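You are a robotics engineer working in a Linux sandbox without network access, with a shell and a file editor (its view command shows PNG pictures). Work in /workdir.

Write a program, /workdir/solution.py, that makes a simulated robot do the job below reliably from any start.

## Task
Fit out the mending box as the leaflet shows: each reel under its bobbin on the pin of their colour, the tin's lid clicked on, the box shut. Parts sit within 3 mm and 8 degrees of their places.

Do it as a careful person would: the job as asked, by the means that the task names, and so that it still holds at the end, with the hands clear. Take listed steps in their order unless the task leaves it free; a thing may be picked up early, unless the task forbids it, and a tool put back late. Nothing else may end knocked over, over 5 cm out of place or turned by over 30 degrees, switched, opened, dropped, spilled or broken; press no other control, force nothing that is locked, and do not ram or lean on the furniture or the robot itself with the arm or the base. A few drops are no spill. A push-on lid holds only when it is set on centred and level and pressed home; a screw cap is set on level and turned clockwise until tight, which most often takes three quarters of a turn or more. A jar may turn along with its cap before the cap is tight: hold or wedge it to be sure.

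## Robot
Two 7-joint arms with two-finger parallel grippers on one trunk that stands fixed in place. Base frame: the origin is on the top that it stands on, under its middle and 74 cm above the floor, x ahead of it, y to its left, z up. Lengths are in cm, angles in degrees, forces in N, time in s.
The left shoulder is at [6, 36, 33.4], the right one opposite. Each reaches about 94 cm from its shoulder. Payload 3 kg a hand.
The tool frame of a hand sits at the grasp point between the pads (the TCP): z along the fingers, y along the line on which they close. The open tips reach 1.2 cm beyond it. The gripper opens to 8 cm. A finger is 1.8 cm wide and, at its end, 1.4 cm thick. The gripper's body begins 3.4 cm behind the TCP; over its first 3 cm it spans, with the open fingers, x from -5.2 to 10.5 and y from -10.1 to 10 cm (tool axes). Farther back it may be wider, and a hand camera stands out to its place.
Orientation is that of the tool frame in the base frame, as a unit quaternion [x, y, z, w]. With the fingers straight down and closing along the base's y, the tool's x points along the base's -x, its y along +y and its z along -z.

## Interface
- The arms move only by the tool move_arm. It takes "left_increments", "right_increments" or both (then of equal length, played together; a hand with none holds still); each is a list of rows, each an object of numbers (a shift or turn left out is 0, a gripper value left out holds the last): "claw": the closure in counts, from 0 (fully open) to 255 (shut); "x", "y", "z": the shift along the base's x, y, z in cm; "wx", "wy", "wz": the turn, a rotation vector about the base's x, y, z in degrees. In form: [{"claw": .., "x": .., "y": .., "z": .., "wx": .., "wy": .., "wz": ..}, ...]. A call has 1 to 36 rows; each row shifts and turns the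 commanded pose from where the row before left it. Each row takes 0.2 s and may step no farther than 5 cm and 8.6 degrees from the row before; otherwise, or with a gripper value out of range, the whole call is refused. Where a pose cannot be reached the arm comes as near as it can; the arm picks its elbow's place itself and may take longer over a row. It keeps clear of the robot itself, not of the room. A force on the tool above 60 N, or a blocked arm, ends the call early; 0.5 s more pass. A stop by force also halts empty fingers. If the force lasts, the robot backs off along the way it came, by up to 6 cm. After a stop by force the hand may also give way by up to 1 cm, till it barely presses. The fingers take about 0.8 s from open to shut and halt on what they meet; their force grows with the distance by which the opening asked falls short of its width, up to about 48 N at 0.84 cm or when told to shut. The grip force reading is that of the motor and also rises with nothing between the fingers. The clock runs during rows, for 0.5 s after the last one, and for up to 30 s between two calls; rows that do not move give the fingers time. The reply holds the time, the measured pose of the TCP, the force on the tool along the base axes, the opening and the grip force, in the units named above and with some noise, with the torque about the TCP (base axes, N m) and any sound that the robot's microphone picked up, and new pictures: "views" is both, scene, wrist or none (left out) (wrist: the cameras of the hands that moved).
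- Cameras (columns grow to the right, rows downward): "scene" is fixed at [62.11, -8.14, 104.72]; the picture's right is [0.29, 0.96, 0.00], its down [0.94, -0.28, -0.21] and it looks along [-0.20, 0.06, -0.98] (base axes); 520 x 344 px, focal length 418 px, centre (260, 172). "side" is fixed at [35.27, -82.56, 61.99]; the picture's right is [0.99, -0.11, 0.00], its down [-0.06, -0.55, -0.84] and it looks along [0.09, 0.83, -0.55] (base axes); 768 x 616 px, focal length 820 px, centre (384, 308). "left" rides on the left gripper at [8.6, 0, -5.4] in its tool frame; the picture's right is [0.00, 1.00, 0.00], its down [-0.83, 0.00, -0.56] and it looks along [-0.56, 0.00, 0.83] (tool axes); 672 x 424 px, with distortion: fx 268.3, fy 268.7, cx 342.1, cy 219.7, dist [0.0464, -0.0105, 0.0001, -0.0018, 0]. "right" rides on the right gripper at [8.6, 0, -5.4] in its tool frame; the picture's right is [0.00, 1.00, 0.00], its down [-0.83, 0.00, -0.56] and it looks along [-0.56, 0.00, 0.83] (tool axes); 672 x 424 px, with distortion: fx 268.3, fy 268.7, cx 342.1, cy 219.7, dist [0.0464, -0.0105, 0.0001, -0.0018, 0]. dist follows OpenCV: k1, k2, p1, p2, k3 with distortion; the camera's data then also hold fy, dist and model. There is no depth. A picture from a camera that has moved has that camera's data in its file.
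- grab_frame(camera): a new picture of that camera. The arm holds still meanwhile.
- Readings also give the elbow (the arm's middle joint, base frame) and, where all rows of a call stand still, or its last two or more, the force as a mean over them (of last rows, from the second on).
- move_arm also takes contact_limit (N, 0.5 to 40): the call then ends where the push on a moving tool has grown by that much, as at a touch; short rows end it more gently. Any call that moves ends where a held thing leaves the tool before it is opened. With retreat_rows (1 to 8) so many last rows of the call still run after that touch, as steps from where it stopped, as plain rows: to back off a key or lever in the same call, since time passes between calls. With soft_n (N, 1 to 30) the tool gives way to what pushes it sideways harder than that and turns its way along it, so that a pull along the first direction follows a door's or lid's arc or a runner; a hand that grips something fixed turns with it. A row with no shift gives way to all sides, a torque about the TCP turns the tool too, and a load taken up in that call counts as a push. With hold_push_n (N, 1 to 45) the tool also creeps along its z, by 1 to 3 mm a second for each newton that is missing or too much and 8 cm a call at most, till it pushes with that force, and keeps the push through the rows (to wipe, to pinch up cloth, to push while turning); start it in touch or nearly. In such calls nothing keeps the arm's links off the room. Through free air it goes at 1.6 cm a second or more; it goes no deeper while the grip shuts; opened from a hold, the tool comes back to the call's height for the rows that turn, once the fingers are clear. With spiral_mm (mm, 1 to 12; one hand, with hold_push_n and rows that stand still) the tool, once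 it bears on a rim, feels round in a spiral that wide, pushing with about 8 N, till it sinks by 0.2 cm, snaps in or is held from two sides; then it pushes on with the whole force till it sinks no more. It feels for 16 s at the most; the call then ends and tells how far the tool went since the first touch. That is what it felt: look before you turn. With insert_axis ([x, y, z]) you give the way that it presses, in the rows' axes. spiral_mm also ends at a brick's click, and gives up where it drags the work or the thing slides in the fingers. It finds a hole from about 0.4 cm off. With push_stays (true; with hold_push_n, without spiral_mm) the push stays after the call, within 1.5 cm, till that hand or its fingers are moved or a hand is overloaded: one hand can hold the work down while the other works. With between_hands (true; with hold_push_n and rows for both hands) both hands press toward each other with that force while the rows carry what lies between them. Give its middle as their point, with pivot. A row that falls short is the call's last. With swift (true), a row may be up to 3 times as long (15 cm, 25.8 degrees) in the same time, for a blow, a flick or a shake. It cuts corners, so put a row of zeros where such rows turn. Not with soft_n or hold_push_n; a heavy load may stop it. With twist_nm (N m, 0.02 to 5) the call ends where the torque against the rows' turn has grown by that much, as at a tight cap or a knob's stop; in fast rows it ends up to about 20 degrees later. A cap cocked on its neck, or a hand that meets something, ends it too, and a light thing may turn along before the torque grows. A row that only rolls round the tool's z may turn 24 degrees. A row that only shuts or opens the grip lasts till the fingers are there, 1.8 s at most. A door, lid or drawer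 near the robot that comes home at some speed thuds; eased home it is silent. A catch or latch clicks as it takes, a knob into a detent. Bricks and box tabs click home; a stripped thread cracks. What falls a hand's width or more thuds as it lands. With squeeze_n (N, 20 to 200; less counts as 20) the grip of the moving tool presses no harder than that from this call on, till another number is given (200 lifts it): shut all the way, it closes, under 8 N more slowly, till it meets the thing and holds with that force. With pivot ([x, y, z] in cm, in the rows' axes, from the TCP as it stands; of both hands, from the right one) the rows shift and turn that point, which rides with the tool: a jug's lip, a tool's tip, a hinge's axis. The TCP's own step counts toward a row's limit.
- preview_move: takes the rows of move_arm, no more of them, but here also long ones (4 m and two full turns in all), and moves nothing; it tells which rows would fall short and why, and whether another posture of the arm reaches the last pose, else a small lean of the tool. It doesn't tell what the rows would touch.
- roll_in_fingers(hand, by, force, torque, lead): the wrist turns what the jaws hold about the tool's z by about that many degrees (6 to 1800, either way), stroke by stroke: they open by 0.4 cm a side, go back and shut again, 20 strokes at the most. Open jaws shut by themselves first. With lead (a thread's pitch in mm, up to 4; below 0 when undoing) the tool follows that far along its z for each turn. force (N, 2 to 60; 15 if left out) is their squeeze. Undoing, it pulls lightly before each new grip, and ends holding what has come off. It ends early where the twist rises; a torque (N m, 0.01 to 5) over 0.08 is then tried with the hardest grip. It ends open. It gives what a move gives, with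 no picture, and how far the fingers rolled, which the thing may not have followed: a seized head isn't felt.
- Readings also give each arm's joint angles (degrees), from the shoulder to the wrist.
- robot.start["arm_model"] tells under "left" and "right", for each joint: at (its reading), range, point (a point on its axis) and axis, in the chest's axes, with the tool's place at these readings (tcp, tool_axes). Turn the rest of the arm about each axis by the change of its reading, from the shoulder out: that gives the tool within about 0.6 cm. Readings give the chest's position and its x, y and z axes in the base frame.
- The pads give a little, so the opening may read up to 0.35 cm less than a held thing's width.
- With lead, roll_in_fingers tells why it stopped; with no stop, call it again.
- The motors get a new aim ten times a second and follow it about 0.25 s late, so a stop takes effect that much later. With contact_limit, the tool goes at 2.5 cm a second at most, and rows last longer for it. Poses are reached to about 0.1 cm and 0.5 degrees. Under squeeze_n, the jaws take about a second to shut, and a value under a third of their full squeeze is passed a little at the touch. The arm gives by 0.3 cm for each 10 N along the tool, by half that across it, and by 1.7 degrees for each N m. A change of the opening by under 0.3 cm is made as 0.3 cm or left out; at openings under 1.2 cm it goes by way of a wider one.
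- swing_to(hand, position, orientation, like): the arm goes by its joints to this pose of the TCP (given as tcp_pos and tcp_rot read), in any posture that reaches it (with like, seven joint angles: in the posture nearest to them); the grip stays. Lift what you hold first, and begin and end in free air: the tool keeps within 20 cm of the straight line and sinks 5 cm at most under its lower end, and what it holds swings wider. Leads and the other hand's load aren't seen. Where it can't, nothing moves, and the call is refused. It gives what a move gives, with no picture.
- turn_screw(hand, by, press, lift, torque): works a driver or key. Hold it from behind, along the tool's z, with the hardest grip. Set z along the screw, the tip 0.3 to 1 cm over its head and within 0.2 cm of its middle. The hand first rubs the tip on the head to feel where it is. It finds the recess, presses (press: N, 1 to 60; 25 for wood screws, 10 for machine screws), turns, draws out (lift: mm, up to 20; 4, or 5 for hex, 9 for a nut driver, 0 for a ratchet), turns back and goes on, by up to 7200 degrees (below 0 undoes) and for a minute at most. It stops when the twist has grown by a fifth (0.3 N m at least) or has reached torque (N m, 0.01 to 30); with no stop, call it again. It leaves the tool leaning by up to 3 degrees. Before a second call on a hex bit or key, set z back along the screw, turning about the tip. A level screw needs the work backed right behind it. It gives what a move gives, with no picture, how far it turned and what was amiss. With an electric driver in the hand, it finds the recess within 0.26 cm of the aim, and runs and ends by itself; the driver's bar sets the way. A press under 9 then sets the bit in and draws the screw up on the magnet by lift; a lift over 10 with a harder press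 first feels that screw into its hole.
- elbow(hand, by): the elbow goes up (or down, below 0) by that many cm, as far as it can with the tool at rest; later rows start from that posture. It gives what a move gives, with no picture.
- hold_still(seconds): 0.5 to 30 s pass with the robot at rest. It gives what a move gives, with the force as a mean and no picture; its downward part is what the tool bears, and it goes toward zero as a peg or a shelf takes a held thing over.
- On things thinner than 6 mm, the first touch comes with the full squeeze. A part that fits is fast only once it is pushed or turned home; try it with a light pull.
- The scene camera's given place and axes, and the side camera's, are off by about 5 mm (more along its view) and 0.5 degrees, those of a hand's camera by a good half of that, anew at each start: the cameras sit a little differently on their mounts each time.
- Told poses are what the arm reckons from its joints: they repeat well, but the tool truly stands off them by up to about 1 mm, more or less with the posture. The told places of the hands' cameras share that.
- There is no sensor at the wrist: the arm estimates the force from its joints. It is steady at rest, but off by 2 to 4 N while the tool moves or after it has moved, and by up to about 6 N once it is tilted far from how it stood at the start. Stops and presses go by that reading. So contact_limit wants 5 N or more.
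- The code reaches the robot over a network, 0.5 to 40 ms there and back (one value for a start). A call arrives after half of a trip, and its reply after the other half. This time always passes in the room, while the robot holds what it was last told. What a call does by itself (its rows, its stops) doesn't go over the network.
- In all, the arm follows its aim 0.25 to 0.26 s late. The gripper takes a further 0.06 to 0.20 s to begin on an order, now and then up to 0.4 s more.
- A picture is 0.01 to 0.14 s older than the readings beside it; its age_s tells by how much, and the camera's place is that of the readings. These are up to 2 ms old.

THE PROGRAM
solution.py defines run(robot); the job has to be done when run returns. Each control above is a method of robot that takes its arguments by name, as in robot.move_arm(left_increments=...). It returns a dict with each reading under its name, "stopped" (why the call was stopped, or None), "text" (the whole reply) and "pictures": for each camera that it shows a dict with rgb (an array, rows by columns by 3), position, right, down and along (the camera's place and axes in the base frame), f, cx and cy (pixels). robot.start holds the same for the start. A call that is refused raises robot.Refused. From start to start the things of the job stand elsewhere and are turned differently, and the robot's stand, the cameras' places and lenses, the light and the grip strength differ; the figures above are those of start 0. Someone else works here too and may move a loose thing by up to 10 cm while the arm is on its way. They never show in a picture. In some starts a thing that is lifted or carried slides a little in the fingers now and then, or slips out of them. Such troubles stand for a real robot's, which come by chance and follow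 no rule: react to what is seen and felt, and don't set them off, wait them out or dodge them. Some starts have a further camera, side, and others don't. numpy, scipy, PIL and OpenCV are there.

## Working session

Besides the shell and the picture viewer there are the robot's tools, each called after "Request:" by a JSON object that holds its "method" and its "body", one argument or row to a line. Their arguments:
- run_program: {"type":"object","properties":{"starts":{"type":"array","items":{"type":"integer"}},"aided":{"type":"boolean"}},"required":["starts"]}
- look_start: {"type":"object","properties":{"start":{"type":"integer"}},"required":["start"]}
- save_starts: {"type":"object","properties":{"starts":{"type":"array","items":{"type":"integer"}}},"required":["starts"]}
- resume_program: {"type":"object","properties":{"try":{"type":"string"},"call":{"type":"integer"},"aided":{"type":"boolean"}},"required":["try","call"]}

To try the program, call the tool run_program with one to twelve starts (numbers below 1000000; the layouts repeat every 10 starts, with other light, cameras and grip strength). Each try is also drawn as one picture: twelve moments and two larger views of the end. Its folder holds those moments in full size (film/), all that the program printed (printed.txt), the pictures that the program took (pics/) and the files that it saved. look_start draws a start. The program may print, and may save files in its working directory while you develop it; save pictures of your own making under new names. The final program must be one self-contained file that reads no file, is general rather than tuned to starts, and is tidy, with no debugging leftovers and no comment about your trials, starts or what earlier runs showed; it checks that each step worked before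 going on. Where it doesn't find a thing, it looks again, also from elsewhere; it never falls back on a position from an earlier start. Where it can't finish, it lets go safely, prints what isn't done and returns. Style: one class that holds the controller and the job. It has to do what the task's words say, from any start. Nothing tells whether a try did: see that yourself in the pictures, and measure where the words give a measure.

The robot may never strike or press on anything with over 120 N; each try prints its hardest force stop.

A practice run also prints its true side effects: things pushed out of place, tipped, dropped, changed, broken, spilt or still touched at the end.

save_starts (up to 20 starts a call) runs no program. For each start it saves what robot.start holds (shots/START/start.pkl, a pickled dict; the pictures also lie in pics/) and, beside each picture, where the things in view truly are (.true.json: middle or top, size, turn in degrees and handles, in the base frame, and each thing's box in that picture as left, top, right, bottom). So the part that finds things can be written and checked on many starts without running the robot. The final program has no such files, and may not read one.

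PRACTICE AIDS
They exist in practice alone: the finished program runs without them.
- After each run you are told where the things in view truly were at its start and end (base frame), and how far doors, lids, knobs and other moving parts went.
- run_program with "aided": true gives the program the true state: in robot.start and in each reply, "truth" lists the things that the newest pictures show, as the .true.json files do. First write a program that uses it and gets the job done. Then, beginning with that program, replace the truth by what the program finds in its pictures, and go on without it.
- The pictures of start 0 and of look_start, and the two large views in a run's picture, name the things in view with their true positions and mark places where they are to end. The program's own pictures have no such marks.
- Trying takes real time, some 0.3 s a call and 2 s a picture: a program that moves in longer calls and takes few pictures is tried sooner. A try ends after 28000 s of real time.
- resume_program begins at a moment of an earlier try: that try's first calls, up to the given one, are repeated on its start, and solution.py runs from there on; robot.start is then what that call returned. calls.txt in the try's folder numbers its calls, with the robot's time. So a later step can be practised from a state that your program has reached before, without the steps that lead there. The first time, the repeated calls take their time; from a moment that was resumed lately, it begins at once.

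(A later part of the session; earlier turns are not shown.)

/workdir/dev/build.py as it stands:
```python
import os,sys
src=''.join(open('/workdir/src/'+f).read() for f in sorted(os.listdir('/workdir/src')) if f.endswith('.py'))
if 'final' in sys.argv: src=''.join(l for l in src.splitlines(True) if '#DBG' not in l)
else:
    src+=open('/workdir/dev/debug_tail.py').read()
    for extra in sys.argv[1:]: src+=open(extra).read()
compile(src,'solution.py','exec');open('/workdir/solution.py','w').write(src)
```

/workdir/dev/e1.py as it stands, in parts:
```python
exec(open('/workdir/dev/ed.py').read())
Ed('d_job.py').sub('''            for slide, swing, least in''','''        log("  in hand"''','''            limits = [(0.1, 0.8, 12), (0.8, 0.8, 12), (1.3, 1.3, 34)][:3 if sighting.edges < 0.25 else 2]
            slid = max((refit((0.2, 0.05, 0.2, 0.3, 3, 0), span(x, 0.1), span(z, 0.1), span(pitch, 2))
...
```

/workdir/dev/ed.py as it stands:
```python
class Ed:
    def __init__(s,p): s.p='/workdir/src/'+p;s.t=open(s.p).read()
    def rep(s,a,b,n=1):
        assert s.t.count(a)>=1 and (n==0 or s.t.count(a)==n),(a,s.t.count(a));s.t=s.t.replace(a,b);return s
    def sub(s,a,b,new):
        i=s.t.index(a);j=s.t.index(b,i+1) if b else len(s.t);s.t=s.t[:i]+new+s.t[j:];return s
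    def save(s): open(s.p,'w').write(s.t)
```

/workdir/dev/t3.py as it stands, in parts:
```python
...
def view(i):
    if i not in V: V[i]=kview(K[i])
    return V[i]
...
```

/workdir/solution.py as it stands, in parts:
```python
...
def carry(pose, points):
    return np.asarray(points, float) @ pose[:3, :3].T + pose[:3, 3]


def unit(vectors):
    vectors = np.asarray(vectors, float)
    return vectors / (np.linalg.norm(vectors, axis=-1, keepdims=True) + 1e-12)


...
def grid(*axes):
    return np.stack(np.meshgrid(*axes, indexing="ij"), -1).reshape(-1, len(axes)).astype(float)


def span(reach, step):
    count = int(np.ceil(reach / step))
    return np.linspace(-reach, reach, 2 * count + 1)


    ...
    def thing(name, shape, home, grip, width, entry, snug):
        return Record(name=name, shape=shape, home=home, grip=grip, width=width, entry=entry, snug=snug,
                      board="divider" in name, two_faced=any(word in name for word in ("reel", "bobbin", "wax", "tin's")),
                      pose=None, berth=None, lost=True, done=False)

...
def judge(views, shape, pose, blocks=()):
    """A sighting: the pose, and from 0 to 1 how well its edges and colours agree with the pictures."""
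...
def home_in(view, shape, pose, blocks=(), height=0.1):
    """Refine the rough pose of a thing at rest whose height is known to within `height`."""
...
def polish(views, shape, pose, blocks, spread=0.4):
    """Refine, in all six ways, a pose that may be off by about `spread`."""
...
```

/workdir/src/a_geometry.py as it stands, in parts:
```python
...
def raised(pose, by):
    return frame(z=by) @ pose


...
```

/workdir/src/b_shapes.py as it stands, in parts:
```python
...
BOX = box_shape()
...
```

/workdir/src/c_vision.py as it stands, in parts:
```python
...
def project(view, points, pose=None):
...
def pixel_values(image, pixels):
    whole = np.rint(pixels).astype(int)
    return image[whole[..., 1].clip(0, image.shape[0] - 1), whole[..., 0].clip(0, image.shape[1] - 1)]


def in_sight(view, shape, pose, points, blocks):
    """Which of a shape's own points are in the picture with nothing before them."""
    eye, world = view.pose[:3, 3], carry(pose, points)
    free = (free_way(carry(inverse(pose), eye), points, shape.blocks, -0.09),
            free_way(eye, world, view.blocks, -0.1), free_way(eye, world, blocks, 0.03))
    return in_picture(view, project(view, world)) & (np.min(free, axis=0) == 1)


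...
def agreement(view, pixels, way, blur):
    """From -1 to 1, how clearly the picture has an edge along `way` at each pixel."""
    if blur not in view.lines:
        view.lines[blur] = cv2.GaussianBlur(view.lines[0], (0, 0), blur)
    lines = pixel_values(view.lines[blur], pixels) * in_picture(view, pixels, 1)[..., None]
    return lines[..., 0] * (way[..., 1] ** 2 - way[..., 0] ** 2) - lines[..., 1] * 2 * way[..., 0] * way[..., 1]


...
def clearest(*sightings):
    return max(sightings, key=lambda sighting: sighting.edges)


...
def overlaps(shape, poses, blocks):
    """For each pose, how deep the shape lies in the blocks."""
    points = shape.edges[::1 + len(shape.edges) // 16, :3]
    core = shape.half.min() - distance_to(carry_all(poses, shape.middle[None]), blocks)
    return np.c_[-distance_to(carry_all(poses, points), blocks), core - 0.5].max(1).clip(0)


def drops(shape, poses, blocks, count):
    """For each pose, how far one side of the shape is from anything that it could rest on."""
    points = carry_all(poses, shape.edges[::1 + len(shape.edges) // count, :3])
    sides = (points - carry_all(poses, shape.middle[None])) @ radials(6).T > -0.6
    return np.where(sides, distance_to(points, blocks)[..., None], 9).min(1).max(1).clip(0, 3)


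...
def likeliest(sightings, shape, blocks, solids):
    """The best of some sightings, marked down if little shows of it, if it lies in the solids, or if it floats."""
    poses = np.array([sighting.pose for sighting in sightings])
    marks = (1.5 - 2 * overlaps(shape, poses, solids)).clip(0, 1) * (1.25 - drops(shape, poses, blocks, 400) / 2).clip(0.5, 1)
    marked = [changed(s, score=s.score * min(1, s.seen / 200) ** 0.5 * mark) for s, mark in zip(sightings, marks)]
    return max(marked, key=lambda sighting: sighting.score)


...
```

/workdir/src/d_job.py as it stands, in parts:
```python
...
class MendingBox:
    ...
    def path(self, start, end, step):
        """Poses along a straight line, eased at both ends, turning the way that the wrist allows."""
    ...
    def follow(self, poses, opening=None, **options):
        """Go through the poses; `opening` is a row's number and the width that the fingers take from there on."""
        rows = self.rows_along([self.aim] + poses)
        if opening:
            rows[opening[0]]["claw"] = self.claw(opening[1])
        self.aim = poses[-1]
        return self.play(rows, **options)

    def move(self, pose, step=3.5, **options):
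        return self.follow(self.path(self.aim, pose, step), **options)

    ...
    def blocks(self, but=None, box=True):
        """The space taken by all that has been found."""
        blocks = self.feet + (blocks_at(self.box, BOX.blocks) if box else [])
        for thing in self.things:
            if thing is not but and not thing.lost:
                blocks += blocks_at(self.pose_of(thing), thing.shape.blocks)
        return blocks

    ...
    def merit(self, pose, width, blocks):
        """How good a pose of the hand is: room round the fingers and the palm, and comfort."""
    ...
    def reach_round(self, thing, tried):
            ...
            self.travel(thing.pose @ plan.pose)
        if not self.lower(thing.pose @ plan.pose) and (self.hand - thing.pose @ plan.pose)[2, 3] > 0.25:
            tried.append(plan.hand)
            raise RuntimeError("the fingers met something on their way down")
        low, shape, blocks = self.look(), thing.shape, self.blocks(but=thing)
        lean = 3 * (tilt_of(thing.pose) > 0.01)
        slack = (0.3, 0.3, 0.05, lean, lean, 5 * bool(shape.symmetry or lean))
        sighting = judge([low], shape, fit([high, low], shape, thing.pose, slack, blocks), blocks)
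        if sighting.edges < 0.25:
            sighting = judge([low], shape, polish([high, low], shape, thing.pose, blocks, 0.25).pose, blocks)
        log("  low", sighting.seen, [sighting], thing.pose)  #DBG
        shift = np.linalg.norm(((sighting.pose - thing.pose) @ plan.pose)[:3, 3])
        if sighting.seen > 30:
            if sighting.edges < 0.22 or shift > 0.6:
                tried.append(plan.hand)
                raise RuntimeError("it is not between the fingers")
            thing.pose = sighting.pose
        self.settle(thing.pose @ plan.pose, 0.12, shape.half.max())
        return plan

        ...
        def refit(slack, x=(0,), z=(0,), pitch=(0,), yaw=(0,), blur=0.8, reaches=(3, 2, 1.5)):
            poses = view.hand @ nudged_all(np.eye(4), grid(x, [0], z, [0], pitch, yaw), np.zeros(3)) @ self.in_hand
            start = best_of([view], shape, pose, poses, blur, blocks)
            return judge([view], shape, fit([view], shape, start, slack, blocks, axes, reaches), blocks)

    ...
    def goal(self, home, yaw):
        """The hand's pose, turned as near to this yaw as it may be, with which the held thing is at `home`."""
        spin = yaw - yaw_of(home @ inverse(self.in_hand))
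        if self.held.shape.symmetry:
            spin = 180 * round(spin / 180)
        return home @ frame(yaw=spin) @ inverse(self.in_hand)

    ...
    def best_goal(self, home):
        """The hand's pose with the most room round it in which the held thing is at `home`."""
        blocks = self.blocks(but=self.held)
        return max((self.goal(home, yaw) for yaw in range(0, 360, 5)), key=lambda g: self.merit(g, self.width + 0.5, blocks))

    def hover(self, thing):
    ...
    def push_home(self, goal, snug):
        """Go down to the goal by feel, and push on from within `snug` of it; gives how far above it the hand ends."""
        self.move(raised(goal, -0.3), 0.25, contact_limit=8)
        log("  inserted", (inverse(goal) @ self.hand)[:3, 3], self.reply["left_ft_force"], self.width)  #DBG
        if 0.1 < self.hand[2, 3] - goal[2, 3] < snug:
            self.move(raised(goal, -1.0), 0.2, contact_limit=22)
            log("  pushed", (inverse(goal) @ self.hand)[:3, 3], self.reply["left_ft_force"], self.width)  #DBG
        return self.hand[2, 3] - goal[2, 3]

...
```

```bash
cd /workdir && mkdir -p old/src6 && cp src/* old/src6/ && cat > /tmp/e.py <<'EOF'
exec(open('/workdir/dev/ed.py').read())
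e=Ed('d_job.py')
e.rep('''            sighting = judge([low], shape, polish([high, low], shape, thing.pose, blocks, 0.25).pose, blocks)
''','''            sighting = home_in(low, shape, thing.pose, blocks)
        if sighting.edges < 0.25 or doubted and (lean or shape.symmetry):
            sighting = judge([low], shape, polish([high, low], shape, thing.pose, blocks, 0.25).pose, blocks)
''')
e.rep('''        if sighting.edges < 0.25:
            sighting = home_in(low, shape, thing.pose, blocks)
        if sighting.edges < 0.25 or doubted and (lean or shape.symmetry):
''','''        if sighting.edges < 0.25 and not (lean or shape.symmetry):
            sighting = home_in(low, shape, thing.pose, blocks)
        if sighting.edges < 0.25:
''')
e.rep('''        self.move(raised(goal, -0.3), 0.25, contact_limit=8)
''','''        near = raised(goal, 0.3)
        self.follow(self.path(self.aim, near, 0.25) + self.path(near, raised(goal, -0.3), 0.13), contact_limit=8)
''')
e.save()
EOF
python3 /tmp/e.py; python3 dev/build.py final; awk 'length>120{print FILENAME": "FNR": "length}' solution.py; wc solution.py; cat src/a_geometry.py
```

```text
solution.py: 356: 121
solution.py: 416: 122
solution.py: 810: 121
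solution.py: 836: 126
solution.py: 863: 127
solution.py: 1147: 126
solution.py: 1160: 124
solution.py: 1246: 137
solution.py: 1322: 121
solution.py: 1493: 122
solution.py: 1510: 124
solution.py: 1520: 125
solution.py: 1560: 121
solution.py: 1612: 123
 1761 11175 91712 solution.py
"""Fit out the mending box as its leaflet shows, and shut it.

Every thing of the kit has a small model: its edges, its colours and the space
that it takes up. The models are fitted to the hand camera's pictures to find a
thing, to see how it sits in the fingers, and to check it in its place.
Lengths are in cm, angles in degrees, forces in N; poses are 4 x 4 matrices.
"""
from types import SimpleNamespace as Record

import cv2
import numpy as np
from scipy.optimize import least_squares
from scipy.spatial.transform import Rotation

UP = np.array([0.0, 0.0, 1.0])
FINGERS_DOWN = np.diag([-1.0, 1.0, -1.0, 1.0])


# ---------------------------------------------------------------- geometry

def rotation(vector):
    return cv2.Rodrigues(np.radians(np.asarray(vector, float)))[0]


def rotation_vector(matrix):
    return Rotation.from_matrix(matrix[:3, :3]).as_rotvec(degrees=True)


def frame(x=0.0, y=0.0, z=0.0, yaw=0.0, lean=(0, 0, 0)):
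    pose = np.eye(4)
    pose[:3, :3] = rotation(UP * yaw) @ rotation(lean)
    pose[:3, 3] = x, y, z
    return pose


def inverse(pose):
    return np.linalg.inv(pose)


def carry(pose, points):
    return np.asarray(points, float) @ pose[:3, :3].T + pose[:3, 3]


def unit(vectors):
    vectors = np.asarray(vectors, float)
    return vectors / (np.linalg.norm(vectors, axis=-1, keepdims=True) + 1e-12)


def wrap(angle, period=360.0):
    return (angle + period / 2) % period - period / 2


def yaw_of(pose):
    """The part of a pose's turn that is about the vertical."""
    return np.degrees(np.arctan2(pose[1, 0] - pose[0, 1], pose[0, 0] + pose[1, 1]))


def tilt_of(pose):
    return np.degrees(np.arccos(np.clip(pose[2, 2], -1, 1)))


def raised(pose, by):
    return frame(z=by) @ pose


def nudged(pose, step, pivot=(0, 0, 0)):
    """Shift by step[:3] and turn by step[3:] about the body's own point `pivot`."""
    centre = carry(pose, pivot)
    change = np.eye(4)
    change[:3, :3] = rotation(step[3:])
    change[:3, 3] = centre + step[:3] - change[:3, :3] @ centre
    return change @ pose


def nudged_all(poses, steps, pivot):
    """Like `nudged`, for many poses or many steps at once."""
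    centres = poses[..., :3, :3] @ pivot + poses[..., :3, 3]
    changes = np.tile(np.eye(4), (len(steps), 1, 1))
    changes[:, :3, :3] = Rotation.from_rotvec(steps[:, 3:], degrees=True).as_matrix()
    changes[:, :3, 3] = centres + steps[:, :3] - (changes[:, :3, :3] @ centres[..., None])[..., 0]
    return changes @ poses


def changed(record, **fields):
    return Record(**{**vars(record), **fields})


def grid(*axes):
    return np.stack(np.meshgrid(*axes, indexing="ij"), -1).reshape(-1, len(axes)).astype(float)


def span(reach, step):
    count = int(np.ceil(reach / step))
    return np.linspace(-reach, reach, 2 * count + 1)


def brick(x, y, z0, z1, half_x, half_y):
    return Record(pose=frame(x, y, (z0 + z1) / 2), round=False,
                  half=np.array([half_x, half_y, (z1 - z0) / 2]))


def drum(x, y, z0, z1, radius):
    block = brick(x, y, z0, z1, radius, radius)
    block.round = True
    return block


def blocks_at(pose, blocks):
    return [Record(pose=pose @ b.pose, half=b.half, round=b.round) for b in blocks]


def top_of(block):
    return block.pose[2, 3] + abs(block.pose[2, :3]) @ block.half


def distance_to(points, blocks):
    """Signed distance of each point from the nearest block."""
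    nearest = np.full(np.shape(points)[:-1], 99.0)
    for block in blocks:
        local = np.abs((points - block.pose[:3, 3]) @ block.pose[:3, :3])
        if block.round:
            local = np.stack([np.hypot(local[..., 0], local[..., 1]), local[..., 2]], -1)
        beyond = local - block.half[-local.shape[-1]:]
        gap = np.linalg.norm(np.maximum(beyond, 0), axis=-1) + np.minimum(beyond.max(-1), 0)
        nearest = np.minimum(nearest, gap)
    return nearest


def free_way(eye, points, blocks, margin):
    """The share of the way from the eye to each point that lies before the first block, grown by the margin."""
    share = np.ones(len(points))
    for block in blocks:
        start = (eye - block.pose[:3, 3]) @ block.pose[:3, :3]
        way = (points - eye) @ block.pose[:3, :3] + 1e-9
        half = np.maximum(block.half + margin, 0.01)
        enter = ((-np.sign(way) * half - start) / way).max(1)
        leave = ((np.sign(way) * half - start) / way).min(1)
        if block.round:
            a, b = (way[:, :2] ** 2).sum(1), way[:, :2] @ start[:2]
            root = np.sqrt(np.maximum(b * b - a * (start[:2] @ start[:2] - half[0] ** 2), 0))
            enter, leave = np.maximum(enter, (-b - root) / a), np.minimum(leave, (-b + root) / a)
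        share = np.where(np.maximum(enter, 0) < leave, np.minimum(share, enter), share)
    return share
```

```bash
cd /workdir && cat src/b_shapes.py; sed -n '330,$p' src/c_vision.py; cat dev/build.py
```

```text
# ------------------------------------------------------------------ models

# Range of hue, range of saturation and least brightness, in a picture balanced so that the box's
# lining has the colour LINING. A pixel may have several names. Aqua is wide enough to hold teal under
# any colour cast. Steel has no brightness of its own: it only has to stand out from its ground.
LINING = np.array([204.0, 196.0, 177.0])
COLOURS = {
    "red": (-22, 16, 0.38, 1, 0.12), "orange": (12, 48, 0.4, 1, 0.25), "yellow": (39, 72, 0.43, 1, 0.2),
    "green": (95, 163, 0.25, 1, 0.1), "teal": (156, 205, 0.2, 1, 0.12), "blue": (200, 245, 0.36, 1, 0.12),
    "purple": (280, 354, 0.22, 1, 0.14), "wood": (18, 72, 0.12, 0.72, 0.18), "cream": (25, 85, 0.1, 0.58, 0.22),
    "brown": (4, 42, 0.25, 1, 0.08), "ply": (20, 55, 0.26, 0.76, 0.15), "pale": (0, 360, 0, 0.42, 0.45),
    "aqua": (135, 212, 0.2, 1, 0.1), "steel": (0, 360, 0, 0.3, None),
}
BIT = {name: 1 << i for i, name in enumerate(COLOURS)}


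# An edge is a run of rows: point, tangent, the normals of its two faces, and
# whether it is a crease (1) or shows only where it forms the silhouette (0).
def edge_rows(points, tangent, one, other, crease):
    parts = [np.broadcast_to(unit(v), points.shape) for v in (tangent, one, other)]
    return np.hstack([points, *parts, np.full((len(points), 1), float(crease))])


def straight(a, b, one=UP, other=UP, step=0.6):
    a, b = np.array(a, float), np.array(b, float)
    count = max(3, int(np.linalg.norm(b - a) / step))
    return edge_rows(a + (np.arange(count)[:, None] + 0.5) / count * (b - a), b - a, one, other, 1)


def radials(count, phase=0.0):
    angles = (np.arange(count) + phase) * 2 * np.pi / count
    return np.c_[np.cos(angles), np.sin(angles), np.zeros(count)]


def hoop(x, y, z, radius, one=(0, 1), other=(0, 1), crease=1):
    """A level circle; its faces' normals are given as (outward, upward)."""
    out = radials(int(16 + 16 * radius))
    return edge_rows([x, y, z] + radius * out, np.cross(UP, out),
                     one[0] * out + one[1] * UP, other[0] * out + other[1] * UP, crease)


def border(half_x, half_y, z, one=(0, 1), other=(0, 1)):
    """A level rectangle; its faces' normals are given as (outward, upward)."""
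    runs = []
    for out in radials(4):
        ends = [(out + side * np.cross(UP, out)) * [half_x, half_y, 0] + z * UP for side in (-1, 1)]
        runs.append(straight(*ends, one[0] * out + one[1] * UP, other[0] * out + other[1] * UP))
    return np.vstack(runs)


# A patch of colour is a run of rows: point, normal and the colour's bit.
def patch(points, normal, colour):
    bits = sum(BIT[name] for name in colour.split())
    return np.c_[points, np.broadcast_to(normal, points.shape), np.full(len(points), bits)]


def disc(x, y, z, radius, colour):
    return patch([x, y, z] + 0.7 * radius * radials(8), UP, colour)


def make_shape(edges, patches, blocks, key, symmetry):
    """`key` is the colour that a search starts from; `symmetry` is 0 for round things."""
    edges, patches = np.vstack(edges), np.vstack(patches)
    low, high = edges[:, :3].min(0), edges[:, :3].max(0)
    anchor = patches[patches[:, 6].astype(int) & BIT[key] > 0, :3].mean(0)
    return Record(edges=edges, patches=patches, blocks=blocks, key=BIT[key], anchor=anchor,
                  symmetry=symmetry, middle=(low + high) / 2, half=(high - low) / 2, height=high[2])


def turned(key, profile, drums):
    """A round thing from its profile, foot to top: (radius, height, crease, colour up to the next)."""
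    corners = np.array([p[:2] for p in profile], float)
    runs = np.diff(corners, axis=0)
    normals = unit(runs[:, ::-1] * [1, -1])
    edges, patches = [], []
    for i, (radius, z, crease, colour) in enumerate(profile):
        before, after = normals[max(i - 1, 0)], normals[min(i, len(runs) - 1)]
        if radius > 0:
            edges.append(hoop(0, 0, z, radius, before, after, crease))
        if i == len(runs):
            break
        length = np.linalg.norm(runs[i])
        if abs(after[0]) > 0.3 and length > 0.3:
            out = radials(72)
            faces = [after[0] * radials(72, side) + after[1] * UP for side in (-0.5, 0.5)]
            for share in np.linspace(0, 1, int(length / 0.25) + 2)[1:-1]:
                r, h = corners[i] + share * runs[i]
                edges.append(edge_rows(r * out + h * UP, runs[i][0] * out + runs[i][1] * UP, *faces, 0))
        if colour:
            for k, share in enumerate(np.linspace(0, 1, int(length / 0.7) + 3)[1:-1]):
                r, h = corners[i] + share * runs[i]
                out = radials(12, k / 2)
                patches.append(patch(r * out + h * UP, after[0] * out + after[1] * UP, colour))
    return make_shape(edges, patches, [drum(0, 0, *d) for d in drums], key, 0)


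def reel_shape(colour):
    return turned(colour, [(0.4, 0, 1, "wood"), (1.25, 0, 1, ""), (1.25, 0.3, 0, ""), (1.19, 0.3, 1, colour),
                           (1.19, 3.3, 0, ""), (1.25, 3.3, 1, ""), (1.24, 3.6, 1, "wood"), (0.4, 3.6, 1, "")],
                  [(0, 3.6, 1.22)])


def bobbin_shape(colour):
    return turned(colour, [(0.3, 0, 1, ""), (0.45, 0, 1, colour), (0.9, 0, 1, ""), (1.04, 0.03, 1, colour),
                           (1.04, 1.2, 1, ""), (0.9, 1.23, 1, colour), (0.45, 1.23, 1, ""), (0.3, 1.23, 1, "")],
                  [(0, 1.2, 1.05)])


def divider_shape(half, notches, notch_z):
    """A board 3 cm high and 0.4 cm thick, with notches from its middle to the height notch_z."""
    edges, patches = [], []
    for side in (-1, 1):
        y, face, end = 0.2 * side, (0, side, 0), (side, 0, 0)
        for z, way in ((0, -UP), (3, UP)):
            gaps = [x + d for x in notches for d in (-0.35, 0.35)] if z == notch_z else []
            stops = [0.1 - half, *gaps, half - 0.1]
            for a, b in zip(stops[::2], stops[1::2]):
                edges.append(straight((a, y, z), (b, y, z), way, face, 0.4))
        for x in (-half, half):
            edges.append(straight((x, y, 0.3), (x, y, 2.7), face, (x, 0, 0), 0.3))
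        for x in notches:
            for d in (-0.23, 0.23):
                edges.append(straight((x + d, y, 1.5), (x + d, y, 0.3 + 0.8 * notch_z), face, face, 0.3))
        patches.append(patch(grid(span(half - 0.5, 1.3), [y], [1, 2.4]), face, "ply cream"))
        patches.append(patch(grid([half * side], [0], [1.5]), end, "ply"))
    patches.append(patch(grid(span(half - 0.5, 2.6), [0], [3]), UP, "ply pale"))
    return make_shape(edges, patches, [brick(0, 0, 0, 3, half, 0.2)], "ply", 180)


def lid_shape():
    knob = turned("wood", [(1.5, 4.25, 1, "wood"), (1.5, 5.31, 1, ""), (1.2, 5.6, 1, "wood pale"), (0, 5.6, 0, "")],
                  [(3.15, 5.31, 1.5)])
    edges = [border(12.8, 8.3, 3.15, other=(1, 0)), border(12.8, 8.3, 0, (1, 0), (0, -1)), knob.edges]
    top = patch(grid([-11.8, -8, -4.5, 4.5, 8, 11.8], [-7.3, -3.5, 3.5, 7.3], [3.15]), UP, "brown")
    return make_shape(edges, [top, top, knob.patches], [brick(0, 0, 0, 3.15, 12.8, 8.3)] + knob.blocks, "wood", 180)


# The box's frame is in the middle of its floor, with the pins on the side of +y.
PINS = {"red": -9.9, "yellow": -6.3, "green": 6.3, "blue": 9.9}
SEATS = {"purple": (-8.1, 2.41), "teal": (0.0, 2.41), "orange": (8.1, 2.51)}
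ROW = 3.85
PEG_X, WAX_X, CROSSING_X = -1.8, 1.7, 4.0
PIN_TOP, LIP_TOP, WALL_TOP, BOX_FOOT = 4.9, 3.4, 2.7, -0.52


def box_shape():
    edges = [border(12, 7.5, 0.02), border(12, 7.5, WALL_TOP, (-1, 0), (-1, 0)), border(12, 7.5, LIP_TOP),
             border(12.22, 7.72, LIP_TOP), border(12.8, 8.3, WALL_TOP)]
    patches = [patch(grid([-10.5, -5.5, -2, 2, 5.5, 10.5], [0.8], [0]), UP, "pale")]
    blocks = [drum(PEG_X, ROW, 0, 1.4, 0.6), drum(WAX_X, ROW, 0, 0.5, 1.57)]
    edges += [hoop(WAX_X, ROW, 0.49, r) for r in (1.41, 1.57)]
    for colour, x in PINS.items():
        edges.append(hoop(x, ROW, 0.02, 1.545))
        patches.append(disc(x, ROW, 0.02, 1.545, colour))
        blocks.append(drum(x, ROW, 0, PIN_TOP, 0.35))
    for colour, (x, radius) in SEATS.items():
        edges += [hoop(x, -ROW, 0.495, r) for r in (radius, radius - 0.14)]
        patches.append(disc(x, -ROW, 0.5, radius, colour.replace("teal", "aqua")))
        blocks.append(drum(x, -ROW, 0, 0.5, radius))
    for side in (-1, 1):
        blocks += [brick(12.4 * side, 0, BOX_FOOT, WALL_TOP, 0.4, 8.3), brick(12.17 * side, 0, 0, LIP_TOP, 0.17, 7.85),
                   brick(0, 7.9 * side, BOX_FOOT, WALL_TOP, 12.8, 0.4), brick(0, 7.67 * side, 0, LIP_TOP, 12.35, 0.17)]
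        for d in (-0.46, 0.46):
            blocks.append(brick(11.75 * side, d, 0, 2.4, 0.25, 0.23))
            blocks += [brick(x + d, 7.25 * side, 0, 2.4, 0.23, 0.25) for x in (-CROSSING_X, CROSSING_X)]
    return make_shape(edges, patches, blocks, "aqua", 360)


BOX = box_shape()
BOX_LID = lid_shape()
DIVIDER_FEET = [brick(x, y, 0, 0.8, 0.7, 0.25) for x in (-5.5, 5.5) for y in (-0.5, 0.5)]
THIMBLE = turned("steel", [(0.78, 0, 1, ""), (0.92, 0, 1, ""), (0.97, 0.65, 1, ""), (0.93, 1.6, 1, ""),
                           (0.86, 2.01, 1, "steel"), (0, 2.3, 0, "")], [(0, 2.05, 0.92)])
WAX = turned("cream", [(0, 0, 0, "pale"), (1.1, 0, 1, ""), (1.25, 0.13, 1, "cream"), (1.25, 1.61, 1, ""),
                       (1.07, 1.8, 1, "pale"), (0, 1.8, 0, "")], [(0.1, 1.65, 1.25), (0, 1.8, 1.07)])
CUSHION = turned("purple", [(0, 0, 0, "wood"), (2.0, 0, 0, ""), (2.11, 0.08, 1, "wood"), (2.09, 1.41, 1, ""),
                            (2.15, 1.85, 0, "purple"), (2.08, 2.3, 0, "purple"), (1.85, 2.8, 0, "purple"),
                            (1.15, 3.3, 0, "purple"), (0, 3.5, 0, "")], [(0, 2.2, 2.12), (0, 2.8, 1.8), (0, 3.3, 1.1)])
TIN = turned("teal", [(0, 0, 0, "teal"), (2.0, 0, 0, ""), (2.1, 0.12, 1, "teal"), (2.1, 1.65, 1, ""),
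                      (1.95, 1.66, 0, ""), (1.95, 2.23, 1, ""), (1.81, 2.31, 1, ""), (1.45, 2.35, 0, "pale"),
                      (0.95, 2.35, 0, ""), (0.55, 2.35, 1, "pale"), (0.25, 2.35, 0, "")],
             [(0, 1.65, 2.1), (0, 2.25, 1.95)])
TAPE = turned("orange", [(0, 0, 0, "orange"), (2.0, 0, 1, ""), (2.2, 0.22, 1, "orange"), (2.2, 1.62, 1, ""),
                         (2.0, 1.81, 1, "orange"), (0.7, 1.83, 1, "pale"), (0, 1.83, 0, "")],
              [(0.2, 1.65, 2.2), (0, 1.8, 2.0)])
TIN_LID = turned("teal", [(0, 0, 0, "teal"), (2.28, 0, 1, "teal"), (2.28, 0.85, 0, ""), (2.18, 1.02, 1, "teal"),
                          (0, 1.02, 0, "")], [(0, 0.95, 2.28)])


# The hand's frame is at the grasp point, z up the fingers, x the way that its camera looks.
FINGER_TIP = 1.2


def finger_blocks(width):
    blocks = []
    for side in (-1, 1):
        shank = brick(0, 0, -1.3, 1.3, 1.15, 0.5)
        shank.pose = frame(0, side * (width / 2 + 1.6), 1.6, lean=(-36 * side, 0, 0))
        blocks += [brick(0, side * (width / 2 + 0.7), -FINGER_TIP, 0.8, 1.2, 0.7), shank]
    return blocks


def finger_points(width):
    """Points on the outsides of the fingers."""
    profile = [(0, -1.2), (0.45, -1.2), (0.9, -1.2), (1.35, -1.2), (1.38, -0.7), (1.4, -0.2), (1.45, 0.2),
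               (1.55, 0.6), (1.75, 1.0), (2.0, 1.4), (2.2, 1.8), (2.45, 2.2), (2.6, 2.8), (2.65, 3.4)]
    return np.array([(x, side * (width / 2 + y), z) for y, z in profile for side in (-1, 1) for x in span(0.95, 0.5)])


PALM_POINTS = np.vstack([grid(span(2.4, 0.6), span(10, 0.6), [3.4]), grid([3, 4, 5.2], span(2.4, 0.8), [4]),
                         grid([-3.2, 3.2], span(10.4, 2), [6, 10]), grid([-10.5, -9.2, -8, -6.8], span(2.2, 1.1), [4.2]),
                         grid([-12.2], span(2.2, 1.1), [7, 9]), grid([-5, 5], [-5, 5], [16, 22, 28])])
# The lines between the black pads and the white fingers, with the hand fully open.
PAD_LINES = np.vstack([straight(a, b, step=0.1) for y in (-4.77, 4.77) for a, b in
                       (((-1.139, y, 0.5), (-1.139, y, -0.6)), ((-1.0, y, 0.669), (0.7, y, 0.669)))])


def make_grip(pose, width, drawback, squared=None):
    """The hand's pose in a thing's frame, before and after the pads square the thing.

    A grip whose drawback is under 1 lets the thing go straight into the box.
    """
    return Record(pose=pose, squared=pose if squared is None else squared, width=width, drawback=drawback)


def board_grips(thing):
    """Grips on a divider's faces, from above or below, and across its width; anywhere from its middle to an end."""
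    x, _, z = thing.grip
    grips, end = [], 1.3 - thing.shape.half[0]
    for yaw, place in grid([0, 180], [x, x + 2, *np.linspace(x, end, 4)[1:]]):
        at, drawback = frame(z=1.5, yaw=yaw) @ frame(place), 0.8 * np.sqrt(abs(place - x))
        for flip, roll in grid([0, 180], span(45, 15)):
            squared = at @ frame(lean=(flip, 0, 0)) @ frame(z=z - 1.5)
            pose = squared @ frame(z=-0.6, lean=(roll, 0, 0)) @ frame(z=0.6)
            grips.append(make_grip(pose, thing.width, drawback + abs(roll) / 14 + flip / 90, squared))
        for side, roll, bite in grid([-90, 90], span(24, 3), [0.3, 0.55, 0.9]):
            lift = frame(z=FINGER_TIP + 0.2 - 1.5 * np.sin(np.radians(abs(roll))) - bite)
            pose, squared = (at @ frame(lean=(side + share * roll, 0, 0)) @ lift for share in (1, abs(roll) > 8))
            grips.append(make_grip(pose, 3.0, 4.5 + drawback / 2 + abs(roll) / 10 - 2.5 * bite, squared))
    return grips


def round_grips(thing):
    """Grips on a round thing: from above, aslant if it does not stand upright, and by its two ends."""
    shape, yaws = thing.shape, range(0, 360, 10)
    grips = [make_grip(frame(z=thing.grip[2] + lift, yaw=yaw) @ frame(aside), thing.width, 3 * (lift + abs(aside)))
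             for yaw, lift, aside in grid(yaws, [0, 0.3, 0.5], [0, -0.45, 0.45])]
    pitches = [pitch for pitch in range(-180, 180, 5) if abs(pitch) > 5 and tilt_of(thing.pose) > 5]
    for yaw, pitch, lift in grid(yaws, pitches, [0.3, 0.6, 0.9]):
        pose = frame(z=shape.blocks[0].pose[2, 3], yaw=yaw, lean=(0, pitch, 0)) @ frame(z=lift)
        grips.append(make_grip(pose, thing.width, 1 + abs(pitch) / 20 + lift))
    for yaw, lift in grid(yaws, [0.4, 1.1]):
        grips.append(make_grip(frame(*shape.middle, yaw, (90, 0, 0)) @ frame(z=lift), shape.height, 7 + lift))
    return grips


def grips_on(thing):
    if thing.shape is BOX_LID:
        return [make_grip(frame(*thing.grip, yaw), thing.width, 0) for yaw in (-90, 90)]
    return board_grips(thing) if thing.board else round_grips(thing)


def kit():
    """The things to fit, in the leaflet's order.

    home: its pose in the box. grip: the usual grasp point in its own frame. entry: how far above
    its home it first meets what guides it. snug: from how far above its home it may be pushed.
    """
    def thing(name, shape, home, grip, width, entry, snug):
        return Record(name=name, shape=shape, home=home, grip=grip, width=width, entry=entry, snug=snug,
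                      board="divider" in name, two_faced=any(word in name for word in ("reel", "bobbin", "wax", "tin's")),
                      pose=None, berth=None, lost=True, done=False)

    def seat(colour, z=0.02):
        return frame(SEATS[colour][0], -ROW, z)

    long, short = divider_shape(11.95, [-CROSSING_X, CROSSING_X], 3), divider_shape(7.45, [0], 0)
    return [
        thing("long divider", long, frame(), (0, 0, 2.6), 0.4, LIP_TOP, 1.8),
        *[thing(f"{which} short divider", short, frame(x, yaw=90), (-1.7, 0, 2.6), 0.4, LIP_TOP, 1.8)
          for which, x in (("first", -CROSSING_X), ("second", CROSSING_X))],
        *[thing(f"{colour} reel", reel_shape(colour), frame(x, ROW, 0.02), (0, 0, 3.0), 2.5, PIN_TOP, 0)
          for colour, x in PINS.items()],
        *[thing(f"{colour} bobbin", bobbin_shape(colour), frame(x, ROW, 3.62), (0, 0, 1.35), 2.1, PIN_TOP - 3.6, 0)
          for colour, x in PINS.items()],
        thing("thimble", THIMBLE, frame(PEG_X, ROW), (0, 0, 1.85), 1.85, 1.4, 0),
        thing("wax cake", WAX, frame(WAX_X, ROW, 0.02), (0, 0, 1.9), 2.5, 0.5, 0),
        thing("pincushion", CUSHION, seat("purple"), (0, 0, 1.9), 4.3, 0.5, 0),
        thing("button tin", TIN, seat("teal"), (0, 0, 1.9), 4.2, 0.5, 0),
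        thing("tape measure", TAPE, seat("orange"), (0, 0, 1.9), 4.4, 0.5, 0),
        thing("tin's lid", TIN_LID, seat("teal", 1.64), (0, 0, 1.35), 4.57, 0.75, 0.45),
        thing("box's lid", BOX_LID, frame(z=WALL_TOP), (0, 0, 4.75), 3.0, LIP_TOP - WALL_TOP, 0.45)]
    odds = (votes - 1).clip(0, 2) ** 2 + 1e-9
    poses = dice.choice(turns, 60000)
    poses[:, :3, 3] = dice.choice(places, len(poses), p=odds / odds.sum()) - poses[:, :3, :3] @ shape.anchor
    poses[:, :3, 3] += dice.uniform(-0.3, 0.3, (len(poses), 3))
    return poses


def straight_edges(views, level, blocks):
    """Straight edges above a level and outside the blocks, as pairs of ends, those that the views agree on first."""
    heights, found = level + grid(*[np.arange(0.2, 7.5, 0.15)] * 2), []
    for view in views:
        segments = cv2.createLineSegmentDetector(cv2.LSD_REFINE_NONE).detect(np.uint8(view.image[..., 1]))[0]
        for ends in segments.reshape(-1, 2, 2):
            way, ways = ends[1] - ends[0], rays(view, ends)
            if np.hypot(*way) < 40 or ways[:, 2].max() > -0.4:
                continue
            if agreement(view, np.linspace(*ends, 12), unit(way), 0).mean() < 0.45:
                continue
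            tips = view.pose[:3, 3] + ways * (heights - view.pose[2, 3])[..., None] / ways[:, 2:]
            points, scores = np.linspace(tips[:, 0], tips[:, 1], 10, axis=1), 0
            for other in views:
                pixels = project(other, points)
                scores += agreement(other, pixels, unit(pixels[:, -1:] - pixels[:, :1]), 0.7).mean(1).clip(0)
            best = points[scores.argmax()]
            if np.median(distance_to(best, blocks)) > 0.2:
                found.append((scores.max() * min(np.linalg.norm(best[-1] - best[0]), 8) ** 0.3, best[[0, -1]]))
    return [ends for _, ends in sorted(found, key=lambda each: -each[0])]


def edge_seeds(shape, edges):
    """Poses of a board that put one of its long edges on one of the given edges."""
    poses = [np.zeros((0, 4, 4))]
    for a, b in edges:
        x, y, z = b - a
        line = frame(*(a + b) / 2, np.degrees(np.arctan2(y, x)), (0, -np.degrees(np.arctan2(z, np.hypot(x, y))), 0))
        play = max(shape.half[0] - np.linalg.norm(b - a) / 2, 0) + 0.5
        rolls = np.array([line @ frame(lean=(roll, 0, 0)) for roll in range(0, 360, 12)])
        slides = np.array([frame(*at) for at in grid(span(play, 0.5), [-0.2, 0.2], [-shape.height, 0])])
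        poses.append((rolls[:, None] @ slides).reshape(-1, 4, 4))
    return np.vstack(poses)


def hunt(views, shape, poses, spread, blocks, solids, count=24):
    """Sightings from seed poses that are off by about `spread`: bred by colour and silhouette, judged by their edges."""
    if len(poses) == 0:
        return []
    dice, blur = np.random.default_rng(0), max(round(2.8 * spread), 1.5)
    size = np.sqrt(shape.half.max())
    poses = poses[np.argsort(-colour_scores(views, shape.patches[::5], poses))[:12000]]
    for kept, share in ((300, 1), (150, 0.8), (60, 0.65), (40, 0.5), (count, 0)):
        edges, spills = np.mean([rim_scores(view, shape, poses, blur) for view in views], axis=0)
        scores = colour_scores(views, shape.patches, poses) + max(blur, 2) * edges - 0.4 * spills
        scores -= 0.5 * overlaps(shape, poses, solids) + 0.2 * (drops(shape, poses, blocks, 30) - 0.8).clip(0)
        marks = np.c_[carry_all(poses, shape.middle[None])[:, 0] / size, 1.5 * poses[:, :3, 2],
                      size * poses[:, :3, 0] * bool(shape.symmetry)]
        leaders = []
        for _ in range(kept):
            leaders.append(scores.argmax())
            apart = marks - marks[leaders[-1]]
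            scores -= (np.linalg.norm(apart, axis=1) < 1) + 0.03 * (np.linalg.norm(apart[:, :3], axis=1) < 1.5)
        poses = poses[leaders]
        if share:
            poses = np.vstack([poses, scatter(shape, np.repeat(poses, 4000 // kept, axis=0), share * spread, dice)])
    return [polish(views, shape, pose, blocks, 0.6 * spread) for pose in poses]


def likeliest(sightings, shape, blocks, solids):
    """The best of some sightings, marked down if little shows of it, if it lies in the solids, or if it floats."""
    poses = np.array([sighting.pose for sighting in sightings])
    marks = (1.5 - 2 * overlaps(shape, poses, solids)).clip(0, 1) * (1.25 - drops(shape, poses, blocks, 400) / 2).clip(0.5, 1)
    marked = [changed(s, score=s.score * min(1, s.seen / 200) ** 0.5 * mark) for s, mark in zip(sightings, marks)]
    return max(marked, key=lambda sighting: sighting.score)


def seed_places(points, near, radius, grow, step=0.35):
    """The nodes of a grid within `radius` of `near` that lie within `grow` of any of the points."""
    half = int((radius + grow) / step) + 1
    cells = np.rint((points - near) / step).astype(int)
    cells = cells[np.abs(cells).max(1) <= half] + half
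    marks = np.zeros((2 * half + 1,) * 2, np.uint8)
    marks[cells[:, 0], cells[:, 1]] = 1
    marks = cv2.dilate(marks, cv2.getStructuringElement(cv2.MORPH_ELLIPSE, (2 * int(grow / step) + 3,) * 2))
    offsets = (np.argwhere(marks) - half) * step
    return near + offsets[np.linalg.norm(offsets, axis=1) <= radius]


def rim_scores(view, shape, poses, blur=2):
    """For each pose, how well its silhouette lies on edges, and how much key colour spills beyond it."""
    creases = shape.edges[shape.edges[:, 5] == 0, :3]
    pixels = project(view, carry_all(poses, creases[::1 + len(creases) // 90]))
    ways = radials(16)[:, :2]
    rim = np.take_along_axis(pixels, (pixels @ ways.T).argmax(1)[..., None], axis=1)
    distance = np.linalg.norm(carry_all(poses, shape.middle[None]) - view.pose[:3, 3], axis=2)
    beyond = pixel_values(view.names, rim + 0.55 * view.focal[0] / distance[..., None] * ways)
    chords = np.roll(rim, 1, axis=1) - rim
    on_rim = rim + np.multiply.outer([0.2, 0.5, 0.8], chords)
    edges = agreement(view, on_rim, unit(chords), blur) * (distance < pixel_values(view.depth, on_rim / 3) + shape.half[0] / 3)
    return (np.average(edges.mean(0), axis=1, weights=np.linalg.norm(chords, axis=2) + 1e-6),
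            (beyond & shape.key > 0).mean(1))


import os,sys
src=''.join(open('/workdir/src/'+f).read() for f in sorted(os.listdir('/workdir/src')) if f.endswith('.py'))
if 'final' in sys.argv: src=''.join(l for l in src.splitlines(True) if '#DBG' not in l)
else:
    src+=open('/workdir/dev/debug_tail.py').read()
    for extra in sys.argv[1:]: src+=open(extra).read()
compile(src,'solution.py','exec');open('/workdir/solution.py','w').write(src)
```

```bash
cd /workdir && for r in $(ls runs | cut -d_ -f1 | sort -u); do n=$(ls -d runs/${r}_* | wc -l); echo "$r ($n): $(cat runs/${r}_*/printed.txt | grep slipped | cut -d: -f1 | sort | uniq -c | tr '\n' ',' | tr -s ' ')"; done; awk 'length>120{print FNR": "$0}' solution.py
```

```text
002 (1): 
003 (1): 
004 (1): 
005 (3): 
006 (12):  1 blue bobbin, 1 blue reel,
007 (8): 
008 (5): 
009 (1): 
010 (5): 
011 (4):  1 second short divider,
012 (12):  2 first short divider, 1 long divider,
013 (3): 
014 (8):  1 first short divider, 1 second short divider,
015 (8):  1 yellow reel,
016 (12):  1 blue bobbin, 1 blue reel,
019 (12):  3 blue bobbin, 1 blue reel, 1 red bobbin, 1 red reel, 1 thimble, 1 yellow reel,
356:                          grid([-3.2, 3.2], span(10.4, 2), [6, 10]), grid([-10.5, -9.2, -8, -6.8], span(2.2, 1.1), [4.2]),
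416:                       board="divider" in name, two_faced=any(word in name for word in ("reel", "bobbin", "wax", "tin's")),
810:     """Sightings from seed poses that are off by about `spread`: bred by colour and silhouette, judged by their edges."""
836:     marks = (1.5 - 2 * overlaps(shape, poses, solids)).clip(0, 1) * (1.25 - drops(shape, poses, blocks, 400) / 2).clip(0.5, 1)
863:     edges = agreement(view, on_rim, unit(chords), blur) * (distance < pixel_values(view.depth, on_rim / 3) + shape.half[0] / 3)
1147:             linings += list(pixel_values(view.image, project(view, carry(pose, floor[in_sight(view, BOX, pose, floor, [])]))))
1160:             return np.r_[parts / (1 + (parts / 0.3) ** 2) ** 0.25, (wobbles * [30, 30, 30, 12, 12, 12]).ravel(), values[:6]]
1246:         best = likeliest([polish(views, shape, pose, blocks) for pose in (*starts, place, self.box @ thing.home)], shape, blocks, solids)
1322:         """The grips on a thing as it lies, each with the fingers' opening; hand poses that were tried are worth less."""
1493:             sighting = clearest(refit(slack), refit(slack, z=span(0.6, 0.1), pitch=span(5, 1), yaw=span(10, 0.4), blur=2))
1510:         """Carry the held thing to above the hand's pose `goal`. Long things are turned clear of the box and the leaflet."""
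1520:         return max((self.goal(home, yaw) for yaw in range(0, 360, 5)), key=lambda g: self.merit(g, self.width + 0.5, blocks))
1560:         if not self.follow([pose for a, b in zip(stops, stops[1:]) for pose in self.path(a, b, 0.25)], contact_limit=14):
1612:                     plans.append(Record(hand=hand, worth=self.merit(hand, self.width + 0.5, blocks) - drawback + free / 2))
```

```bash
cd /workdir && cat > /tmp/e.py <<'EOF'
exec(open('/workdir/dev/ed.py').read())
e=Ed('b_shapes.py')
e.rep('''                         grid([-3.2, 3.2], span(10.4, 2), [6, 10]), grid([-10.5, -9.2, -8, -6.8], span(2.2, 1.1), [4.2]),
                         grid([-12.2], span(2.2, 1.1), [7, 9]), grid([-5, 5], [-5, 5], [16, 22, 28])])
''','''                         grid([-3.2, 3.2], span(10.4, 2), [6, 10]),
                         grid([-10.5, -9.2, -8, -6.8], span(2.2, 1.1), [4.2]), grid([-12.2], span(2.2, 1.1), [7, 9]),
                         grid([-5, 5], [-5, 5], [16, 22, 28])])
''')
e.rep('''        return Record(name=name, shape=shape, home=home, grip=grip, width=width, entry=entry, snug=snug,
                      board="divider" in name, two_faced=any(word in name for word in ("reel", "bobbin", "wax", "tin's")),
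                      pose=None, berth=None, lost=True, done=False)
''','''        two_faced = any(word in name for word in ("reel", "bobbin", "wax", "tin's"))
        return Record(name=name, shape=shape, home=home, grip=grip, width=width, entry=entry, snug=snug,
                      board="divider" in name, two_faced=two_faced, pose=None, berth=None, lost=True, done=False)
''')
e.rep('''    its home it first meets what guides it. snug: from how far above its home it may be pushed.
''','''    its home it first meets what guides it. snug: from how far above its home it may be pushed.
    two_faced: it looks the same either way up.
''')
e.save()
e=Ed('c_vision.py')
e.rep('''"""Sightings from seed poses that are off by about `spread`: bred by colour and silhouette, judged by their edges."""''',
 '''"""Sightings from seed poses that are off by about `spread`: bred by colour and silhouette, judged by edges."""''')
e.rep('''    marks = (1.5 - 2 * overlaps(shape, poses, solids)).clip(0, 1) * (1.25 - drops(shape, poses, blocks, 400) / 2).clip(0.5, 1)
''','''    marks = (1.5 - 2 * overlaps(shape, poses, solids)).clip(0, 1)
    marks *= (1.25 - drops(shape, poses, blocks, 400) / 2).clip(0.5, 1)
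''')
e.rep('''    edges = agreement(view, on_rim, unit(chords), blur) * (distance < pixel_values(view.depth, on_rim / 3) + shape.half[0] / 3)
''','''    clear = distance < pixel_values(view.depth, on_rim / 3) + shape.half[0] / 3
    edges = agreement(view, on_rim, unit(chords), blur) * clear
''')
e.save()
e=Ed('d_job.py')
e.rep('''            linings += list(pixel_values(view.image, project(view, carry(pose, floor[in_sight(view, BOX, pose, floor, [])]))))
''','''            floor = carry(pose, floor[in_sight(view, BOX, pose, floor, [])])
            linings += list(pixel_values(view.image, project(view, floor)))
''')
e.rep('''            return np.r_[parts / (1 + (parts / 0.3) ** 2) ** 0.25, (wobbles * [30, 30, 30, 12, 12, 12]).ravel(), values[:6]]
''','''            softened = parts / (1 + (parts / 0.3) ** 2) ** 0.25
            return np.r_[softened, (wobbles * [30, 30, 30, 12, 12, 12]).ravel(), values[:6]]
''')
e.rep('''        best = likeliest([polish(views, shape, pose, blocks) for pose in (*starts, place, self.box @ thing.home)], shape, blocks, solids)
''','''        starts += [place, self.box @ thing.home]
        best = likeliest([polish(views, shape, pose, blocks) for pose in starts], shape, blocks, solids)
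''')
e.rep('''"""The grips on a thing as it lies, each with the fingers' opening; hand poses that were tried are worth less."""''',
'''"""The grips on a thing as it lies, each with the fingers' opening; those already tried are worth less."""''')
e.rep('''            sighting = clearest(refit(slack), refit(slack, z=span(0.6, 0.1), pitch=span(5, 1), yaw=span(10, 0.4), blur=2))
''','''            slid = refit(slack, z=span(0.6, 0.1), pitch=span(5, 1), yaw=span(10, 0.4), blur=2)
            sighting = clearest(refit(slack), slid)
''')
e.rep('''"""Carry the held thing to above the hand's pose `goal`. Long things are turned clear of the box and the leaflet."""''',
'''"""Carry the held thing to above the hand's pose `goal`, turning long things clear of box and leaflet."""''')
e.rep('''        blocks = self.blocks(but=self.held)
        return max((self.goal(home, yaw) for yaw in range(0, 360, 5)), key=lambda g: self.merit(g, self.width + 0.5, blocks))
''','''        blocks, goals = self.blocks(but=self.held), [self.goal(home, yaw) for yaw in range(0, 360, 5)]
        return max(goals, key=lambda goal: self.merit(goal, self.width + 0.5, blocks))
''')
e.rep('''        if not self.follow([pose for a, b in zip(stops, stops[1:]) for pose in self.path(a, b, 0.25)], contact_limit=14):
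''','''        poses = [pose for a, b in zip(stops, stops[1:]) for pose in self.path(a, b, 0.25)]
        if not self.follow(poses, contact_limit=14):
''')
e.rep('''                    plans.append(Record(hand=hand, worth=self.merit(hand, self.width + 0.5, blocks) - drawback + free / 2))
''','''                    merit = self.merit(hand, self.width + 0.5, blocks)
                    plans.append(Record(hand=hand, worth=merit - drawback + free / 2))
''')
e.save()
EOF
python3 /tmp/e.py; python3 dev/build.py final; awk 'length>120{print FNR": "$0}' solution.py
python3 - <<'EOF'
import ast,re,collections
src=open('/workdir/solution.py').read();t=ast.parse(src)
words=collections.Counter(re.findall(r'[A-Za-z_]\w*',src))
for n in ast.walk(t):
    if isinstance(n,(ast.FunctionDef,ast.ClassDef)) and words[n.name]<2: print('unused def',n.name)
for n in t.body:
    if isinstance(n,ast.Assign):
        for x in ast.walk(n.targets[0]):
            if isinstance(x,ast.Name) and words[x.id]<2: print('unused global',x.id)
for f in ast.walk(t):
    if isinstance(f,ast.FunctionDef):
        st={x.id for x in ast.walk(f) if isinstance(x,ast.Name) and isinstance(x.ctx,ast.Store)}|{a.arg for a in f.args.args}
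        ld={x.id for x in ast.walk(f) if isinstance(x,ast.Name) and isinstance(x.ctx,ast.Load)}
        u=st-ld-{'_','self'}
        if u: print('unused local',f.name,u)
import builtins
defined={x.id for x in ast.walk(t) if isinstance(x,ast.Name) and isinstance(x.ctx,ast.Store)}|{x.name for x in ast.walk(t) if isinstance(x,(ast.FunctionDef,ast.ClassDef))}|{x.arg for x in ast.walk(t) if isinstance(x,ast.arg)}|set(dir(builtins))|{'np','cv2','Record','Rotation','least_squares','trouble'}
print('undefined',{x.id for x in ast.walk(t) if isinstance(x,ast.Name)}-defined)
calls=collections.Counter(x.attr if isinstance(x,ast.Attribute) else x.id for x in ast.walk(t) if isinstance(x,(ast.Attribute,ast.Name)))
print('never referenced',[f.name for f in ast.walk(t) if isinstance(f,ast.FunctionDef) and not calls[f.name]])
EOF
grep -n -E "open\(|log\(|keep\(|note\(|truth|pickle|DBG" solution.py; cat dev/x_drops.py dev/x_boards.py dev/x_round.py
```

```text
unused def __init__
undefined set()
never referenced ['__init__']


_work, _play = MendingBox.work_on, MendingBox.play
_DROP = Record(armed=False, dice=None)


def _playing(self, rows, **options):
    if _DROP.armed and self.held and len(rows) > 9 and not options:
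        _DROP.armed = False
        n = min(len(rows), 32)
        at = int(_DROP.dice.integers(int(0.3 * n), n))
        rows = rows[:at + 4]
        rows[at]["claw"] = self.claw(self.width + 0.6)
        thing, self.held = self.held, None
        _play(self, rows, **options)
        self.aim = self.hand
        thing.pose, thing.lost = frame(*self.hand[:2, 3], self.mat[2, 3]), True
        raise RuntimeError("DROPPED")
    return _play(self, rows, **options)


def _working(self, thing):
    if _DROP.dice is None:
        _DROP.dice = np.random.default_rng(int(self.robot.start["pictures"]["left"]["rgb"].sum()))
    _DROP.armed = _DROP.dice.random() < CHANCE(thing)
    if CHANCE(thing) >= 0:
        _work(self, thing)


MendingBox.work_on, MendingBox.play = _working, _playing
CHANCE = lambda thing: 0.9 if thing.board else -1
MendingBox.inspect = lambda *a: None
CHANCE = lambda thing: 0 if thing.board else 0.3
```

```bash
cd /workdir && cp solution.py old/final_candidate1.py && sed -i 's/else 0.3/else 0.22/' dev/x_round.py && python3 dev/build.py dev/x_drops.py dev/x_round.py
```

```text
(no output)
```

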